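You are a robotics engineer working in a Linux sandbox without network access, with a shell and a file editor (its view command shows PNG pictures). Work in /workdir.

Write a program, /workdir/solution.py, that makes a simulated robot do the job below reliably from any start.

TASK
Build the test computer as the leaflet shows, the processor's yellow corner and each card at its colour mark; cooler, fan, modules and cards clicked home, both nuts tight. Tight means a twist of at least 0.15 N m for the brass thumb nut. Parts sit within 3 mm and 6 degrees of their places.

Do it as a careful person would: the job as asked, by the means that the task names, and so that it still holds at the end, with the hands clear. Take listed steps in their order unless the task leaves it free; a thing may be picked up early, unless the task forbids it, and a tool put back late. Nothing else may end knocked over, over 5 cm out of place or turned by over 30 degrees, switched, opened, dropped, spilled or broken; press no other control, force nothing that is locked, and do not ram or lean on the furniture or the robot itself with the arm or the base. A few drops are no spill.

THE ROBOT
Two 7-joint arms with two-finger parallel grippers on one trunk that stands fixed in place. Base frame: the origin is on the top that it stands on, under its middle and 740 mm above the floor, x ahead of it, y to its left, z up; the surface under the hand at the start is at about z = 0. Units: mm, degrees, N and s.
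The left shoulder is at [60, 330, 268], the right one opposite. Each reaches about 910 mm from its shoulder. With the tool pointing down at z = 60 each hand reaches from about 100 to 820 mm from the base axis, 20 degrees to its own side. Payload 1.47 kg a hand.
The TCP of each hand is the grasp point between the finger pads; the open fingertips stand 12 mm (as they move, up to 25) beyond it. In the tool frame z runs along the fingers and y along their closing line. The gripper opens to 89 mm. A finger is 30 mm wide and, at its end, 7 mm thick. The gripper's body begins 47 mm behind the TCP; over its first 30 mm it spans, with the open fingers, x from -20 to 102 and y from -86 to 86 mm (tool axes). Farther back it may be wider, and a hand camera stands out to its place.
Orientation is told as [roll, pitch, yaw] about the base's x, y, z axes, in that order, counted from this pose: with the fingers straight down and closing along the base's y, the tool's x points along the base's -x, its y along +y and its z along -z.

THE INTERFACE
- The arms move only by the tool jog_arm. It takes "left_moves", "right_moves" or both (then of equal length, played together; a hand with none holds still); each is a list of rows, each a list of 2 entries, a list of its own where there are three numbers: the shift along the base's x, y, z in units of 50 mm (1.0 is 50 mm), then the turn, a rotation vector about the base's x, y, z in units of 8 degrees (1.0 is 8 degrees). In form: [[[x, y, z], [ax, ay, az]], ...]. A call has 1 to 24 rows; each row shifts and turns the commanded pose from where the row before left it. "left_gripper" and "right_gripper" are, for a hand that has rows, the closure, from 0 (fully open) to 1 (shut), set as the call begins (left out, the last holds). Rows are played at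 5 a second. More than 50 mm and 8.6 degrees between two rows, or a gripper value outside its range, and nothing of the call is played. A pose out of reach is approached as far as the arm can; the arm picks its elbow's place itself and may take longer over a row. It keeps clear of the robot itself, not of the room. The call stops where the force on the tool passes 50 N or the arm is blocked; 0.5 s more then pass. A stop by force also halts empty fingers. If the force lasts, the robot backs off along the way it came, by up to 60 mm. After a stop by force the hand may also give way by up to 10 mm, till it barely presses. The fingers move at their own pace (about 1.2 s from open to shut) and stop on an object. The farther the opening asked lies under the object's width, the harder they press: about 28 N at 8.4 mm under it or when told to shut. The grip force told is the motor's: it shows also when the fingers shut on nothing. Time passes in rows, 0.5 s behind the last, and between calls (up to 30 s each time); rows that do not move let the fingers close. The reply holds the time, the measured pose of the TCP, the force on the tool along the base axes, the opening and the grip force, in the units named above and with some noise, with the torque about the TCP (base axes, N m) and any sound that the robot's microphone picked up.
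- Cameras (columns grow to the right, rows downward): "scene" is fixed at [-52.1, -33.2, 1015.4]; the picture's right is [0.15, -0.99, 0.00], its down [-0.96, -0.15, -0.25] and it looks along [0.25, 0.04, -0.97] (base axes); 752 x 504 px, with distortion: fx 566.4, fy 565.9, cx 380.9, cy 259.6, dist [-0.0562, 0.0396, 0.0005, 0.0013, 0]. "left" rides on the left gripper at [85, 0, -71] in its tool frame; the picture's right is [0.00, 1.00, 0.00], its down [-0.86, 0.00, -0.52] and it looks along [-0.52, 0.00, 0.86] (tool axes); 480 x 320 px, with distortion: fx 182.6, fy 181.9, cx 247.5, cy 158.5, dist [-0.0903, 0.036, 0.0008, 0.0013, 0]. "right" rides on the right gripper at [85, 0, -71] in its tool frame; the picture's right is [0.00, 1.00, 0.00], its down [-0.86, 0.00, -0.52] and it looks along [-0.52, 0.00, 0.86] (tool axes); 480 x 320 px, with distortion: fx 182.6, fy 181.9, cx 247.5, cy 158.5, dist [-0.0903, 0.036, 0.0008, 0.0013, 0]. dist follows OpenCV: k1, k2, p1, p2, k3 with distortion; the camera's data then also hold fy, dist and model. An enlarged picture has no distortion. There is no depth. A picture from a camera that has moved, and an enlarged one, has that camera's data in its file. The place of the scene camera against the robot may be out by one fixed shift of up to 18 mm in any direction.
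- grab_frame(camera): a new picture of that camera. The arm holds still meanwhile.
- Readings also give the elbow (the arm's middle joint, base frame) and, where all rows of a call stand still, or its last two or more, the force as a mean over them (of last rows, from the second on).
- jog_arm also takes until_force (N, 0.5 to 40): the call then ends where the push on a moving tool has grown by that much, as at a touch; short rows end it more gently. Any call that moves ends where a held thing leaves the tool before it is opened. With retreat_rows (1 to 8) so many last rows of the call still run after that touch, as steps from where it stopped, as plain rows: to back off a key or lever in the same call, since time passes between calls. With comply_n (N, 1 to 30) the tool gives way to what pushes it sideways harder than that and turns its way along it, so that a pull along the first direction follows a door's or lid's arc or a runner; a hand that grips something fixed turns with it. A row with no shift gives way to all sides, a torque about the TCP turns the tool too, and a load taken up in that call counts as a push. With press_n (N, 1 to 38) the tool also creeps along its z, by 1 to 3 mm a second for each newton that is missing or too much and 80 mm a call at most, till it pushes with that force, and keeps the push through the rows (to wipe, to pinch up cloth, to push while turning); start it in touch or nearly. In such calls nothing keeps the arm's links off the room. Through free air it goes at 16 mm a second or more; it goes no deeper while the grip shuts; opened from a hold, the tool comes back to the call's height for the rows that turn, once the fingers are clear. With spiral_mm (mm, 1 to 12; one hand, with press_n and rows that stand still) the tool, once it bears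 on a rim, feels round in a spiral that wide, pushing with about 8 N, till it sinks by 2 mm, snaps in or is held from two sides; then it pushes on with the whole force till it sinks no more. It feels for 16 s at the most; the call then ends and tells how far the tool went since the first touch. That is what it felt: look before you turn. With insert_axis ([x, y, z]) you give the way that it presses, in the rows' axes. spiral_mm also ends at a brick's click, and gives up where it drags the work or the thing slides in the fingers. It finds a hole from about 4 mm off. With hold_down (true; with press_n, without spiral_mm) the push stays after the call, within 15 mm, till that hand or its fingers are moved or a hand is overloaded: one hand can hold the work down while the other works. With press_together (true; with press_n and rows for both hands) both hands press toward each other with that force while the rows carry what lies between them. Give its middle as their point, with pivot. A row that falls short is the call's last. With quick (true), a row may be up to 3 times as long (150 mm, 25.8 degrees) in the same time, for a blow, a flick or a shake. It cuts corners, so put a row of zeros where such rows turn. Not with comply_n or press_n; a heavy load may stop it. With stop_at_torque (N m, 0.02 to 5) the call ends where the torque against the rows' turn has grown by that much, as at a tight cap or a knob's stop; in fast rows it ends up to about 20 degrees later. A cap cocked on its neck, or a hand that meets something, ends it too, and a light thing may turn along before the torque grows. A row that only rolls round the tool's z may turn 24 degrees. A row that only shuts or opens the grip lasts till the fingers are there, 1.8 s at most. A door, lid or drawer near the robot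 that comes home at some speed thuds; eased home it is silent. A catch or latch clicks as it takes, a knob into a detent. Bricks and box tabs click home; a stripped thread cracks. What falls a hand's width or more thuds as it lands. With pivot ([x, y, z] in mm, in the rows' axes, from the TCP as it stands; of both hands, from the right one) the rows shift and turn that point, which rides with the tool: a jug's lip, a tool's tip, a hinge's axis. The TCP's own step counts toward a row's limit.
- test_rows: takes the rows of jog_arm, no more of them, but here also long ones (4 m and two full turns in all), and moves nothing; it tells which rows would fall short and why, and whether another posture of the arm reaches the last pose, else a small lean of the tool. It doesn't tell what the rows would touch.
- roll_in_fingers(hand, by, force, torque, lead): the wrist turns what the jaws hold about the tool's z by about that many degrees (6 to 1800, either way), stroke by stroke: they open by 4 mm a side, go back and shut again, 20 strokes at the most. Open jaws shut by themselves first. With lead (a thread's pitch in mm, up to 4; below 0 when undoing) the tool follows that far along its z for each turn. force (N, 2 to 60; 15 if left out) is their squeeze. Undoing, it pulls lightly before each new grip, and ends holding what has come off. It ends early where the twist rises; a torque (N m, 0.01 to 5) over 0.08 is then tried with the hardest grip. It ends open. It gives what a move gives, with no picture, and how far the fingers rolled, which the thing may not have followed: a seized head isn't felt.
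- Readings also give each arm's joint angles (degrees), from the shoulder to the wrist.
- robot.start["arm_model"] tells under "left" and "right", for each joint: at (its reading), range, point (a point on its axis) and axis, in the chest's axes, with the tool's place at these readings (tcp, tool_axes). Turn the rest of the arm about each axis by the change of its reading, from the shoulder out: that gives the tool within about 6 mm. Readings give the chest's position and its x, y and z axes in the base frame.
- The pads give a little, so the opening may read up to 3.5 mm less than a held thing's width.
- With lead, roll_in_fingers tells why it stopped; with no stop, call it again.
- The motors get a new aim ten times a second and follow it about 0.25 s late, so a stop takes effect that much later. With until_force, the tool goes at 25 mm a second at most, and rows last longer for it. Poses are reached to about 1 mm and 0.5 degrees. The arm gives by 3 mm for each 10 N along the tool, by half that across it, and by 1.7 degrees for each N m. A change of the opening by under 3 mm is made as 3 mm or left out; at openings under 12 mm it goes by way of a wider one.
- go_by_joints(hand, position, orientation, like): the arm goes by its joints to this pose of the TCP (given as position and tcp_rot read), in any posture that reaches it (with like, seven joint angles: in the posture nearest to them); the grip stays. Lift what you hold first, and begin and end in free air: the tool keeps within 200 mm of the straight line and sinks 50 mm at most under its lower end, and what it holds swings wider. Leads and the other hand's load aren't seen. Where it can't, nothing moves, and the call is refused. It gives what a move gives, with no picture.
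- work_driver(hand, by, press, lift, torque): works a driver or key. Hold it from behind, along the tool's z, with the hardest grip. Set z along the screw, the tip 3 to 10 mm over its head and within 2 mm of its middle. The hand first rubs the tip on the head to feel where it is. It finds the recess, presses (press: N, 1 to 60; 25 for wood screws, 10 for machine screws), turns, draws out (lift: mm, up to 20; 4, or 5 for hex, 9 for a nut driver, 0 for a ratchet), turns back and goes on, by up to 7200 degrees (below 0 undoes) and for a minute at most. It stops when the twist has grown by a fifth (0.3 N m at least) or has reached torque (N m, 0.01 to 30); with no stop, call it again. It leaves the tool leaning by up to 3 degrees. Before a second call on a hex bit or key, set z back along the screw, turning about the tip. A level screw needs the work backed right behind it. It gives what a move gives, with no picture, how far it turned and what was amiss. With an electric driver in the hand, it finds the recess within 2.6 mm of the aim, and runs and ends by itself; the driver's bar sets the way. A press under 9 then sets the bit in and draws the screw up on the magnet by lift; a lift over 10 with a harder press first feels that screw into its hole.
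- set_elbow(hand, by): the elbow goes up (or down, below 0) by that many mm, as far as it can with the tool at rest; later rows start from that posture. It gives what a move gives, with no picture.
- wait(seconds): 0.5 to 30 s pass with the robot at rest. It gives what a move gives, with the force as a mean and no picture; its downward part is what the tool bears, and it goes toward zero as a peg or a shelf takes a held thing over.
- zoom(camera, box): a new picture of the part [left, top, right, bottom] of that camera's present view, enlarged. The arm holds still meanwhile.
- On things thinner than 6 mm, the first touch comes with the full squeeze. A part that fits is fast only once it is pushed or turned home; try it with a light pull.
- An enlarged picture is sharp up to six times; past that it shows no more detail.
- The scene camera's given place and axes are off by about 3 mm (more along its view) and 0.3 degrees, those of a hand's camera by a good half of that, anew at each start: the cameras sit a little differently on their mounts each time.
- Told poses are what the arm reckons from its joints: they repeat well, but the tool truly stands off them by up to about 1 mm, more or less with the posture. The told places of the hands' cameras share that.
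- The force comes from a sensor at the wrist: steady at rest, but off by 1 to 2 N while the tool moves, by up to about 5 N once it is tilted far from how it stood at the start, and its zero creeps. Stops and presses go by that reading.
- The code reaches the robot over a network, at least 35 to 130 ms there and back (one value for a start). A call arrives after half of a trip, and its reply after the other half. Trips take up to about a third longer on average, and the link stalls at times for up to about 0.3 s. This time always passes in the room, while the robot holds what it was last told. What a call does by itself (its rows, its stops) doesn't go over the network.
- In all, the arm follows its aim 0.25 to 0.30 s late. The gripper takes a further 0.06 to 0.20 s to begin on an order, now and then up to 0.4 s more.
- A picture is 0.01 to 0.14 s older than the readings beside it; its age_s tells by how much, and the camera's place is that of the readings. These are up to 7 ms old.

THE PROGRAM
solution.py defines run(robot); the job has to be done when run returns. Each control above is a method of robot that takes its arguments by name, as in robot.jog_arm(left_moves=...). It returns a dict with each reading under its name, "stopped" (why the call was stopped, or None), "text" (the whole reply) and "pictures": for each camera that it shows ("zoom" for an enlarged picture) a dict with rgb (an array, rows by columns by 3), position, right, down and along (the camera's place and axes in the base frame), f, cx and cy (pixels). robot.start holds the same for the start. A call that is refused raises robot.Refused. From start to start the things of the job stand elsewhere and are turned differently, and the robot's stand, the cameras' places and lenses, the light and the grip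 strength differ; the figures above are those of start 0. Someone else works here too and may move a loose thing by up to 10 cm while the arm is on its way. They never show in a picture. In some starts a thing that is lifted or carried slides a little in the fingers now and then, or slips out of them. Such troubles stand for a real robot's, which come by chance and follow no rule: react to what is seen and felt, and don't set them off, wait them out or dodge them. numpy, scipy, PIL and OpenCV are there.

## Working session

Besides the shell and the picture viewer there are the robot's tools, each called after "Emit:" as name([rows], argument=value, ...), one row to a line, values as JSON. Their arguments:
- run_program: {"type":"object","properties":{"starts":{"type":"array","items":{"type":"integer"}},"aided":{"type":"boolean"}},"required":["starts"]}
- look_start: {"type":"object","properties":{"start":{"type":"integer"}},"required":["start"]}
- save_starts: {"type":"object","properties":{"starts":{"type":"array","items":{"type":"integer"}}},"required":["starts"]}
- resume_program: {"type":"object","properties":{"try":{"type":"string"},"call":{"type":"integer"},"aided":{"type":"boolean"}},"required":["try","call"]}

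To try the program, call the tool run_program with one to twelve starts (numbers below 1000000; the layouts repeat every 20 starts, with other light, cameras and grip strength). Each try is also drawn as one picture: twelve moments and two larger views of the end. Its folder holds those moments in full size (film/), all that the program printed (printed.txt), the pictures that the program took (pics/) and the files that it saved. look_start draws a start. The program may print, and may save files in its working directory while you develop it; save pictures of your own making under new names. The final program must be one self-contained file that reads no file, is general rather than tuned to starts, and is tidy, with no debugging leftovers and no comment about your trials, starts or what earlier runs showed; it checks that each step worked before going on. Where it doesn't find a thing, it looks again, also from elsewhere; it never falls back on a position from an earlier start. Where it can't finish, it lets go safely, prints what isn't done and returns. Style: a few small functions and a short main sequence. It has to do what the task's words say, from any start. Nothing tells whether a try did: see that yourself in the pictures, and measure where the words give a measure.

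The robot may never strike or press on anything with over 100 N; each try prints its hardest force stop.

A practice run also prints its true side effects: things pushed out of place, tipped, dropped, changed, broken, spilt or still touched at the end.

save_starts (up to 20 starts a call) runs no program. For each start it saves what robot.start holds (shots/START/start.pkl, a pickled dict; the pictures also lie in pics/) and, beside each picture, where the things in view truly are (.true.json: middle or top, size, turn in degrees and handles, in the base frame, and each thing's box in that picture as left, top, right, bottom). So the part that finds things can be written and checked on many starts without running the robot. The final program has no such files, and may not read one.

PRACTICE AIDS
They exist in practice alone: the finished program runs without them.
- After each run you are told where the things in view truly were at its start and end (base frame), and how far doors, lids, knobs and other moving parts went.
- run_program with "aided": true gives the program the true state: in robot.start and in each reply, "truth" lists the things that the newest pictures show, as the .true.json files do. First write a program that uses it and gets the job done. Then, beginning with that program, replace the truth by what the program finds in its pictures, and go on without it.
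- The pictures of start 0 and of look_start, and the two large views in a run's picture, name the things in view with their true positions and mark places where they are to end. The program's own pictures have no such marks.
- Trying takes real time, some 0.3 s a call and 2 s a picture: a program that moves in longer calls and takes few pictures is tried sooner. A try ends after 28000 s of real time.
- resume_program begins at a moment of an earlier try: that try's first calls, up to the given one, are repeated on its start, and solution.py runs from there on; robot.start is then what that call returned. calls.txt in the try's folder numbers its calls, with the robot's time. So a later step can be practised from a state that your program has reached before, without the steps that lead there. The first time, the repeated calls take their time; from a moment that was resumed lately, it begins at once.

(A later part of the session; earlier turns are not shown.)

```bash
cd /workdir && ls && ls src dev && wc -l src/*
```

```text
dev
pics
runs
shots
solution.py
src
start0
tools.py
v
dev:
all14.pkl
all14b.pkl
armviz.py
armviz2.py
armviz3.py
armviz4.py
b2.py
b3.py
b4.py
b5.py
b6.py
ba.py
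bench.pkl
bench.py
build.py
ch14.pkl
chip14.pkl
d1.py
d2.py
d3.py
d4.py
d5.py
d6.py
dims.py
dv.py
ed.py
exp1.py
exp2.py
exp3.py
exp4.py
f1.py
g0.py
g1.py
g2.py
g3.py
g4.py
h1.py
kin.py
l.sh
log.py
m1.py
m10.py
m11.py
m2.py
m3.py
m4.py
m5.py
m6.py
m7.py
m8.py
m9.py
meas.py
mkbench.py
n1.py
n2.py
n3.py
old_h_skills.txt
pq.sh
pr.sh
pt.sh
q1.py
q2.py
q3.py
q4.py
q5.py
q6.py
q7.py
r1.py
r2.py
r3.py
ring.py
s1.py
s2.py
show.py
sum.py
survey14.pkl
survey14b.pkl
sv.py
t1.py
t2.py
t3.py
t4.py
t5.py
t6.py
t7.py
truthroom.py
x1.py
x2.py
x3.py
x4.py
x5.py
x6.py
x7.py
x8.py
x9.py
y1.py
y2.py
y3.py
z1.py

src:
a_geometry.py
b_shapes.py
c_arm.py
d_vision.py
e_motion.py
f_room.py
g_finding.py
h_taking.py
i_fitting.py
j_main.py
  113 src/a_geometry.py
  161 src/b_shapes.py
  131 src/c_arm.py
  221 src/d_vision.py
  239 src/e_motion.py
  167 src/f_room.py
  300 src/g_finding.py
  235 src/h_taking.py
  189 src/i_fitting.py
   71 src/j_main.py
 1827 total
```

```bash
cd /workdir && cat src/a_* src/b_* src/c_*
```

```text
"""Builds the test computer in the leaflet's order. Lengths are in mm, angles in degrees."""
import itertools
from collections import namedtuple
from dataclasses import dataclass
from operator import itemgetter

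import cv2
import numpy as np
from scipy.linalg import eigh
from scipy.ndimage import gaussian_filter, gaussian_filter1d
from scipy.spatial.transform import Rotation


class Trouble(Exception):
    """A step did not work."""


# ---------------------------------------------------------------- geometry

def frame(place=(0, 0, 0), turn=(0, 0, 0)):
    """A 4x4 pose from a position and a rotation vector."""
    pose = np.eye(4)
    pose[:3, :3] = Rotation.from_rotvec(np.array(turn, float), degrees=True).as_matrix()
    pose[:3, 3] = place
    return pose


def upright(x, y, z, yaw=0):
    return frame((x, y, z), (0, 0, yaw))


def raised(pose, height):
    return frame((0, 0, height)) @ pose


def backed(tool, distance):
    """The tool drawn back, as nearly upward as the plane of its pads allows."""
    return frame(distance * unit(UP - tool[2, 1] * tool[:3, 1])) @ tool


def apply(pose, points):
    return np.asarray(points, float) @ pose[:3, :3].T + pose[:3, 3]


def turn_between(start, end):
    return Rotation.from_matrix(end[:3, :3] @ start[:3, :3].T).as_rotvec(degrees=True)


def yaw_of(pose):
    return np.degrees(np.arctan2(pose[1, 0], pose[0, 0]))


def tilt_of(pose):
    return np.degrees(np.arccos(np.clip(pose[2, 2], -1, 1)))


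def alike(first, second):
    return np.linalg.norm((first - second)[:3, 3]) < 12 and np.linalg.norm(turn_between(first, second)) < 25


def unit(vectors):
    return vectors / np.maximum(np.linalg.norm(vectors, axis=-1, keepdims=True), 1e-9)


def box(x, y, z):
    """A box from its three spans, as a row of middle and half sizes."""
    spans = np.array([x, y, z], float)
    return np.r_[spans.mean(1), np.abs(spans[:, 1] - spans[:, 0]) / 2]


def skin(boxes, step):
    """Points spread over the faces of boxes."""
    points = []
    for row in boxes:
        axes = [np.linspace(-1, 1, int(np.ceil(2 * half / step)) + 1) for half in row[3:]]
        grid = np.stack(np.meshgrid(*axes), -1).reshape(-1, 3)
        points.append(row[:3] + row[3:] * grid[np.abs(grid).max(1) == 1])
    return np.concatenate(points)


def distance_to(solids, points):
    """Signed distance from each point to the nearest of solids, a list of (pose, boxes)."""
    nearest = np.full(points.shape[:-1], 1e3)
    for pose, boxes in solids:
        out = np.abs(apply(inv(pose), points)[..., None, :] - boxes[:, :3]) - boxes[:, 3:]
        distance = np.linalg.norm(np.maximum(out, 0), axis=-1) + np.minimum(out.max(-1), 0)
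        nearest = np.minimum(nearest, distance.min(-1))
    return nearest


def near(solids, point, reach):
    """Those boxes of the solids that come within reach of the point."""
    kept = [(pose, boxes[(np.abs(apply(inv(pose), point) - boxes[:, :3]) - boxes[:, 3:]).max(1) < reach])
            for pose, boxes in solids]
    return [solid for solid in kept if len(solid[1])]


def hidden_by(solids, eye, points):
    """Which points the solids hide from an eye."""
    hidden = np.zeros(len(points), bool)
    for pose, boxes in solids:
        origin = apply(inv(pose), eye) - boxes[:, :3]
        ray = (points - eye) @ pose[:3, :3]
        ray = np.where(np.abs(ray) < 1e-9, 1e-9, ray)[:, None]
        half = np.maximum(boxes[:, 3:] - 0.3, 0.05)
        ends = np.stack([(-half - origin) / ray, (half - origin) / ray])
        enter, leave = ends.min(0).max(-1), ends.max(0).min(-1)
        hidden |= ((enter < leave) & (enter < 1) & (enter > 0)).any(1)
    return hidden


inv, by_worth, random = np.linalg.inv, itemgetter(0), np.random.default_rng(0)
UP, DOWN = np.array([0., 0, 1]), frame(turn=(0, 180, 0))    # a direction, and the tool's pose as it points down


# ---------------------------------------------------------------- shapes

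NO_FACE = np.zeros(3)


def edge(start, end, faces=(UP, NO_FACE), sign=0, pitch=3):
    """Samples of an edge: point, direction, the faces to its left and right, and +1 if the left one is brighter.

    An edge counts where just one of its two faces is turned to the camera, so one with a single face is a marking.
    """
    start, end = np.array(start, float), np.array(end, float)
    count = max(round(np.linalg.norm(end - start) / pitch), 2)
    return np.array([[*point, *unit(end - start), *faces[0], *faces[1], sign]
                     for point in np.linspace(start, end, count + 2)[1:-1]])


def rectangle(x, y, half_x, half_y):
    return np.array([(-1, -1), (1, -1), (1, 1), (-1, 1)]) * (half_x, half_y) + (x, y)


def circle(x, y, radius, sides=12):
    angles = np.arange(sides) * 2 * np.pi / sides
    return np.c_[np.cos(angles), np.sin(angles)] * radius * (1 + 4.4 / sides ** 2) + (x, y)


def marking(corners, z, sign, pitch=3):
    """The border of a flat patch that is brighter (+1) or darker (-1) than what is round it."""
    return np.concatenate([edge((*a, z), (*b, z), sign=sign, pitch=pitch)
                           for a, b in zip(corners, np.roll(corners, -1, 0))])


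def brows(corners, z, pitch=3):
    """The edges where the top of an upright prism meets its visible, darker sides."""
    return np.concatenate([edge((*a, z), (*b, z), (np.cross(unit(np.r_[b - a, 0]), UP), NO_FACE), 1, pitch)
                           for a, b in zip(corners, np.roll(corners, -1, 0))])


def outline(corners, low, high, sign=0, pitch=3, foot=True, top=True):
    """The silhouette of an upright prism: that of its top, and that of its sides and foot."""
    following = np.roll(corners, -1, 0)
    sides = np.cross(unit(np.c_[following - corners, np.zeros(len(corners))]), UP)
    edges = []
    for k, (a, b) in enumerate(zip(corners, following)):
        if top:
            edges.append(edge((*a, high), (*b, high), (UP, sides[k]), sign, pitch))
        if foot:
            edges.append(edge((*a, low), (*b, low), (sides[k], -UP), sign, pitch))
            edges.append(edge((*a, low), (*a, high), (sides[k - 1], sides[k]), sign, pitch))
    return np.concatenate(edges)


def turned(edges, pose):
    return np.c_[apply(pose, edges[:, :3]), (edges[:, 3:12].reshape(-1, 3) @ pose[:3, :3].T).reshape(-1, 9), edges[:, 12]]


def underside(corners, z, sign=0):
    """A marking that shows from below."""
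    return turned(marking(corners[::-1] * (1, -1), -z, sign), frame(turn=(180, 0, 0)))


def block(x, y, half_x, half_y, low, high):
    return box((x - half_x, x + half_x), (y - half_y, y + half_y), (low, high))


class Shape:
    def __init__(self, boxes, edges):
        self.boxes, self.edges = np.array(boxes), np.concatenate(edges)
        self.skin = skin(self.boxes, 8)
        self.hull = np.r_[self.skin, self.edges[:, :3]]
        self.middle = (self.skin.min(0) + self.skin.max(0)) / 2
        self.radius = np.linalg.norm(self.skin - self.middle, axis=1).max()
        self.span = max(self.radius, 33)    # a closer picture shows more than the shape knows of


SOCKET, REGULATOR_SLOT = (55.8, 25.25), (121.95, 25.25)
MEMORY_SLOTS = (69.85, -61.9), (69.85, -85.95)
CARD_SLOTS = (-95.4, 15.25), (-54.72, 15.25), (-14.05, 15.25)
CARD_SEATS = [(x, 20.75, 90.5) for x, _ in CARD_SLOTS]
POSTS = (20.3, 25.25), (91.3, 25.25)
STUDS = (-120.6, 90.7), (23.5, 90.7)
MARKS = [rectangle(x, -39.85, 11.15, 8.13) for x, _ in CARD_SLOTS]

CHASSIS = Shape(
    [block(0, 0, 142, 105, 0, 8), block(0, -10, 138, 90, 8, 15), block(*SOCKET, 22.9, 22.9, 15, 24),
     block(*REGULATOR_SLOT, 4.3, 33.7, 15, 24.2), block(-48.5, 91.2, 79.4, 6.9, 90, 96.7)]
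    + [block(*slot, 55.75, 4.2, 15, 23.1) for slot in MEMORY_SLOTS]
    + [block(x, 15.25, 4.65, 44, 15, 29) for x in np.linspace(-95.4, -14.05, 5)]
    + [block(*post, 5.5, 5.5, 15, 28.2) for post in POSTS]
    + [block(*np.add(SOCKET, 24.7 * side), *26.5 - 24.7 * abs(side), 15, 27) for side in np.r_[np.eye(2), -np.eye(2)]]
    + [block(*stud, half, half, 8, top) for stud in STUDS for half, top in ((7, 98.5), (2.2, 118))],
    [marking(mark, 14.92, 1, 4) for mark in MARKS]
    + [marking(rectangle(-45.3, -91.8, 22.1, 3.6), 14.92, 1, 5),
       marking(np.array([(19.8, -10.7), (36.2, -10.7), (19.8, 5.7)]), 14.92, 1),
       marking(rectangle(*SOCKET, 18.05, 18.05), 24, -1, 4),
       outline(rectangle(-92.5, -69.9, 13.45, 13.45), 15, 16.3, 0, 6, False),
       outline(rectangle(0, -10, 138, 90), 8, 15, 0, 12, False), outline(rectangle(0, 0, 142, 105), 0, 7.7, 0, 12),
       outline(rectangle(*REGULATOR_SLOT, 4.3, 33.7), 15, 24.25, 0, 4, False),
       outline(rectangle(-48.5, 91.2, 79.4, 6.9), 90, 96.7, 0, 6, False)]
    + [outline(rectangle(*slot, 55.75, 4.17), 15, 23.1, 0, 5, False) for slot in MEMORY_SLOTS]
    + [outline(rectangle(*slot, 4.65, 44.05), 15, 29, 1, 5, False) for slot in CARD_SLOTS])
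STUD = Shape([block(0, 0, 2, 2, -20, 0)],
             [outline(circle(0, 0, 2.95), -11, -2, 0, 1.5, top=False), marking(circle(0, 0, 2, 10), 0, 0)])


def tray(depth, rests):
    """A holder with its back wall and its rests, each given by middle, half sizes and height."""
    rests = [(0, depth - 2.7, 95, 1.7, 28)] + rests
    return Shape([block(0, 0, 95, depth, 0, 10)] + [block(*rest[:4], 10, rest[4]) for rest in rests],
                 [outline(rectangle(0, 0, 95, depth), 0, 10, 0, 6), outline(rectangle(*rests[0][:4]), 10, 28, 0, 8, False)]
                 + [brows(rectangle(*rest[:4]), rest[4], 5) for rest in rests])


CHIP_HOLDER = tray(110, [(-60, -10, 17, 17, 20), (-45, 62, 22, 22, 21), (12, -10, 15, 15, 14), (70, 58, 3.9, 34, 17.5),
                         (-35, -66, 55.5, 3.9, 16), (-35, -98, 55.5, 3.9, 16)])
CARD_HOLDER = tray(100, [(x, -14, 4.8, 44.4, 21.6) for x in (-75, -30, 15)] + [(70, y, 13, 4, 19) for y in (-48, 42)])

PROCESSOR = Shape(
    [block(0, 0, 22.5, 22.5, 0, 2.6), block(0, 0, 13.7, 13.7, 2.6, 4.6)],
    [outline(np.array([(-22.5, -15.6), (-15.6, -22.5), (22.5, -22.5), (22.5, 22.5), (-22.5, 22.5)]), 0, 2.6, 0, 3, False),
     underside(rectangle(0, 0, 22.5, 22.5), 0),
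     marking(rectangle(0, 0, 13.7, 13.7), 4.6, 1, 2.5), edge((-6.4, -22.5, 2.6), (-22.5, -6.4, 2.6), sign=1, pitch=1.5)])
COOLER = Shape(
    [block(0, 0, 25.8, 26, 0, 5), block(0, 0, 40.5, 5.75, 0, 3.4)] + [block(x, 0, 0.78, 26, 5, 30) for x in range(-25, 26, 5)]
    + [block(x, 0, 2.4, 2.4, -9, 7.6) for x in (-35.5, 35.5)]
    + [block(*pin, 1, 1, 30, 37) for pin in rectangle(0, 0, 20, 20)],
    [edge((x + 0.78 * k, -26 * k, 30), (x + 0.78 * k, 26 * k, 30), sign=1, pitch=12)
     for x in range(-25, 26, 5) for k in (-1, 1)]
    + [outline(rectangle(0, 0, 25.8, 26), 0, 30, 0, 4), outline(rectangle(0, 0, 40.5, 5.75), 0, 3.4, 0, 2)]
    + [outline(circle(x, 0, 3.5, 8), 3.4, 7.6, 0, 3, False) for x in (-35.5, 35.5)])
FAN = Shape(
    [block(0, 0, 25, 25, 0, 12)],
    [outline(np.array([(-22, -25), (22, -25), (25, -22), (25, 22), (22, 25), (-22, 25), (-25, 22), (-25, -22)]),
             0, 12, -1), marking(circle(0, 0, 9.55, 20), 12.2, 1)])


def board(half, height, tongue, notch, foot, boxes, edges=()):
    """A circuit board that runs along y and hangs from its top edge, with a notched tongue between two y."""
    first, last = tongue
    corners = np.array([(half, 0), (-half, 0), (-half, -height), (first, -height), (first, -foot), (notch - 2, -foot),
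                        (notch - 2, -height), (notch + 2, -height), (notch + 2, -foot), (last, -foot),
                        (last, -height), (half, -height)])
    lines = [edge((first, -height, 0.8 * side), (last, -height, 0.8 * side), (side * UP, NO_FACE)) for side in (-1, 1)]
    flat = np.concatenate([outline(corners, -0.8, 0.8, 0, 2), *lines])
    return Shape([block(0, 0, 0.8, half, -height, 0), box((-0.8, 0.8), tongue, (-foot, -height)), *boxes],
                 [turned(flat, frame(turn=np.full(3, 120 / 3 ** 0.5))), *edges])


REGULATOR = board(33, 37, (-30, 30), 15, 42, [block(-5, 0, 4.2, 30, -34, -17)])
MEMORY = board(54, 26, (-52, 52), 0, 31, [block(0, 0, 1.8, 50, -24, -12)])
CARD = board(60, 62, (-45.5, 34.5), 15, 70,
             [block(5, 0, 4, 58, -60, -20), block(6.7, 60.7, 9, 0.5, -62, 6.5), block(6.7, 66.3, 9, 6, 5.5, 6.5)],
             [marking(rectangle(6.7, 66.3, 9, 6), 6.5, 0, 2), outline(rectangle(6.7, 60.7, 9, 0.5), -62, 5, top=False)])
BAR = Shape(
    [block(0, 0, 81, 7, 0, 8)],
    [outline(rectangle(0, 0, 81, 7), 0, 8, 0, 4)] + [marking(circle(x, 0, 3.75, 10), 8, 0) for x in (-72, 72)])
NUT = Shape(
    [block(0, 0, 10.4, 6, 5, 15), block(0, 0, 6, 10.4, 5, 15), block(0, 0, 4.9, 4.9, 0, 5)],
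    [outline(circle(0, 0, 11.7, 24), 5.6, 14.6), outline(circle(0, 0, 7), 0, 4, top=False),
     marking(circle(0, 0, 3.25), 15, -1), underside(circle(0, 0, 3.25), 0, -1), underside(circle(0, 0, 7), 0)])


# ---------------------------------------------------------------- the robot's shape and reach

def fingertip(gap):
    """How far the fingertips stand beyond the TCP at this opening."""
    return np.sqrt(55 ** 2 - (gap / 2 - 9) ** 2) - 29.8


def hand_boxes(gap):
    tip, boxes = fingertip(gap), []
    for side in (-1, 1):
        for half_x, inner, outer, low, high in ((16, 0, 7, 0, 41), (9, 7, 14, 9, 50), (16, 0, 22, 41, 72),
                                                (7, 22, 36, 52, 85), (7, 36, 50, 61, 95)):
            boxes.append(box((-half_x, half_x), side * (gap / 2 + np.array([inner, outer])), (tip - low, tip - high)))
    return np.array(boxes + [box((-27, 27), (-52, 52), (-47, -150)), box((-52, -27), (-18, 18), (-78, -130)),
                             box((70, 106), (-14, 14), (-62, -100)), box((27, 70), (-7, 7), (-90, -125))])


def finger_edges(side, gap=88.8):
    """The silhouette of an open finger as the hand's own camera sees it."""
    pad, tip = side * gap / 2, fingertip(gap)
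    lines = (((16, pad + 7.4 * side, tip - 4), (16, pad + 7.4 * side, tip - 17)),
             ((15, pad + 3 * side, tip - 1), (15, pad + 6 * side, tip - 1)),
             ((-10, pad, tip - 1.6), (10, pad, tip - 1.6)), ((-14, pad, tip - 22), (-14, pad, tip - 6)))
    return np.concatenate([edge(*line, ((1, 0, 0), NO_FACE), side, 1) for line in lines])


FINGERS = Shape([block(0, 0, 1, 1, -1, 1)], [finger_edges(-1), finger_edges(1)])
# The back of a finger that holds a board, as it is seen from the tool's +y or -y.
FINGER_BACKS = Shape([block(0, 0, 1, 1, -1, 1)], [
    edge((x0, 7.8 * side, z0), (x1, 7.8 * side, z1), ((0, side, 0), NO_FACE), 0, 1) for side in (-1, 1)
    for x0, z0, x1, z1 in ((-16, -12, -16, 21), (-12, 25.3, 12, 25.3), (16, 21, 16, -12))])


def rod(link, start, end, radius, count=2):
    return [(link, *point, radius) for point in np.linspace(start, end, count)]


# Balls (link, x, y, z, radius) that fill the right arm as it points straight up; the left is its mirror image.
ARM_BALLS = np.array(
    rod(0, (0, 0, 40), (0, 0, 200), 50, 4) + rod(0, (0, -5, 268), (0, 20, 268), 52)
    + rod(1, (0, 80, 268), (0, 70, 370), 55) + rod(1, (0, 30, 410), (0, 0, 470), 50)
    + rod(2, (10, 0, 510), (52, 0, 561), 50) + rod(3, (52, -70, 561), (-15, -70, 575), 56)
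    + rod(3, (-25, -45, 640), (-25, 0, 730), 52, 3) + rod(4, (-25, 20, 810), (-25, 55, 900), 42)
    + rod(5, (-25, 0, 903), (-101, 0, 903), 46) + rod(5, (-101, 0, 950), (-101, 0, 1000), 44)
    + rod(6, (-101, -22, 1060), (-101, 22, 1060), 40) + rod(6, (-189, 0, 1069), (-150, 0, 1042), 22)
    + rod(6, (-101, -45, 1105), (-101, 45, 1105), 28, 3) + rod(6, (-101, -15, 1155), (-101, 15, 1155), 22))
POLE_BALLS = np.array(rod(0, (2, 0, 120), (-70, 0, 450), 20, 12) + rod(0, (-70, 0, 480), (-120, 0, 900), 45, 8))
STAND = (np.eye(4), np.array([box((-112, 75), (-27, 27), (82, 106)), block(0, 0, 42, 42, 0, 82),
                              block(0, 0, 62, 35, 0, 10)]))
COLUMNS = [(upright(60, y, 0, yaw), np.array([block(0, 0, 60, 25, 0, 12), block(0, 0, 48, 20, 0, 300)]))
           for y in (-330, 330) for yaw in (0, 45, 90, 135)]


def ball_gaps(first, first_radii, second, second_radii):
    apart = np.linalg.norm(first[..., :, None, :] - second[..., None, :, :], axis=-1)
    return (apart - first_radii[:, None] - second_radii).min((-1, -2))


class Chain:
    """The kinematics of one arm, for many postures at once."""

    def __init__(self, start, side):
        model = start['arm_model'][side]
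        self.mirror = 1 if side == 'right' else -1
        self.rest, self.limits = np.array(model['at']), np.array(model['range'])
        self.axes = unit(np.array(model['axis']))
        self.points = np.array(model['point']) + start['chest position']
        self.tcp = frame(np.array(model['tcp']) + start['chest position'])
        self.tcp[:3, :3] = np.array(model['tool_axes']).T
        self.owner, self.radii = ARM_BALLS[:, 0].astype(int), ARM_BALLS[:, 4]
        straight = ARM_BALLS[:, 1:4] * (1, self.mirror, 1) + (*self.points[0, :2], 0)
        back = inv(self.links(np.zeros((1, 7)))[0])
        self.centres = np.array([(*apply(back[link], point), 1) for link, point in zip(self.owner, straight)])

    def links(self, joints):
        turns = (joints - self.rest)[..., None] * self.axes
        spins = Rotation.from_rotvec(turns.reshape(-1, 3), degrees=True).as_matrix().reshape(-1, 7, 3, 3)
        links = np.tile(np.eye(4), (len(joints), 7, 1, 1))
        links[..., :3, :3] = spins
        links[..., :3, 3] = self.points - np.einsum('nkij,kj->nki', spins, self.points)
        for k in range(1, 7):
            links[:, k] = links[:, k - 1] @ links[:, k]
        return links

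    def tools(self, joints):
        return self.links(joints)[:, 6] @ self.tcp

    def balls(self, joints):
        return np.einsum('nkij,kj->nki', self.links(joints)[:, self.owner, :3], self.centres)

    def solve(self, goal, joints, rounds=30):
        """Takes each posture the shortest way to the goal; tells which got there."""
        joints = joints.copy()
        for _ in range(rounds):
            links = self.links(joints)
            tools = links[:, 6] @ self.tcp
            turn = Rotation.from_matrix(goal[:3, :3] @ tools[:, :3, :3].transpose(0, 2, 1)).as_rotvec()
            error = np.c_[(goal[:3, 3] - tools[:, :3, 3]) / 300, turn]
            axes = np.einsum('nkij,kj->nki', links[..., :3, :3], self.axes)
            points = np.einsum('nkij,kj->nki', links[..., :3, :3], self.points) + links[..., :3, 3]
            slopes = np.concatenate([np.cross(axes, tools[:, None, :3, 3] - points) / 300, axes], -1)
            square = slopes.transpose(0, 2, 1) @ slopes + 3e-4 * np.eye(6)
            step = np.degrees(slopes @ np.linalg.solve(square, error[..., None]))[..., 0]
            joints += step * 25 / np.maximum(np.abs(step).max(1, keepdims=True), 25)
        return joints, np.abs(error).max(1) < 2e-3

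    def postures(self, goal):
        """Elbow-up postures at the goal."""
        out = goal[:2, 3] - self.points[0, :2]
        bearing = np.degrees(np.arctan2(out[1], out[0]))
        seeds = []
        for swivel, lean in itertools.product(range(-75, 76, 15), (-30, 20)):
            spin = self.mirror * (bearing - yaw_of(goal @ DOWN))
            seeds.append([self.mirror * bearing - swivel, lean, swivel, 120, 0, 65, spin % 360 - 180])
        joints, reached = self.solve(goal, np.array(seeds, float))
        joints[:, 4::2] = (joints[:, 4::2] + 180) % 360 - 180
        return joints[reached & (np.abs(joints[:, 2]) < 100) & (joints[:, 5] > 15)]

    def slack(self, joints):
        """Degrees left before any joint's end."""
        return np.minimum(joints - self.limits[:, 0], self.limits[:, 1] - joints).min(1)

    def own_clearance(self, balls):
        """How far the arm keeps from itself and from the camera's pole."""
        low, high, hand = self.owner <= 1, self.owner >= 4, self.owner == 6
        middle = (self.owner == 2) | (self.owner == 3)
        return np.min([ball_gaps(balls[:, high], self.radii[high], balls[:, low], self.radii[low]),
                       ball_gaps(balls[:, hand], self.radii[hand], balls[:, middle], self.radii[middle]),
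                       ball_gaps(balls, self.radii, POLE_BALLS[:, 1:4], POLE_BALLS[:, 4])], 0)
```

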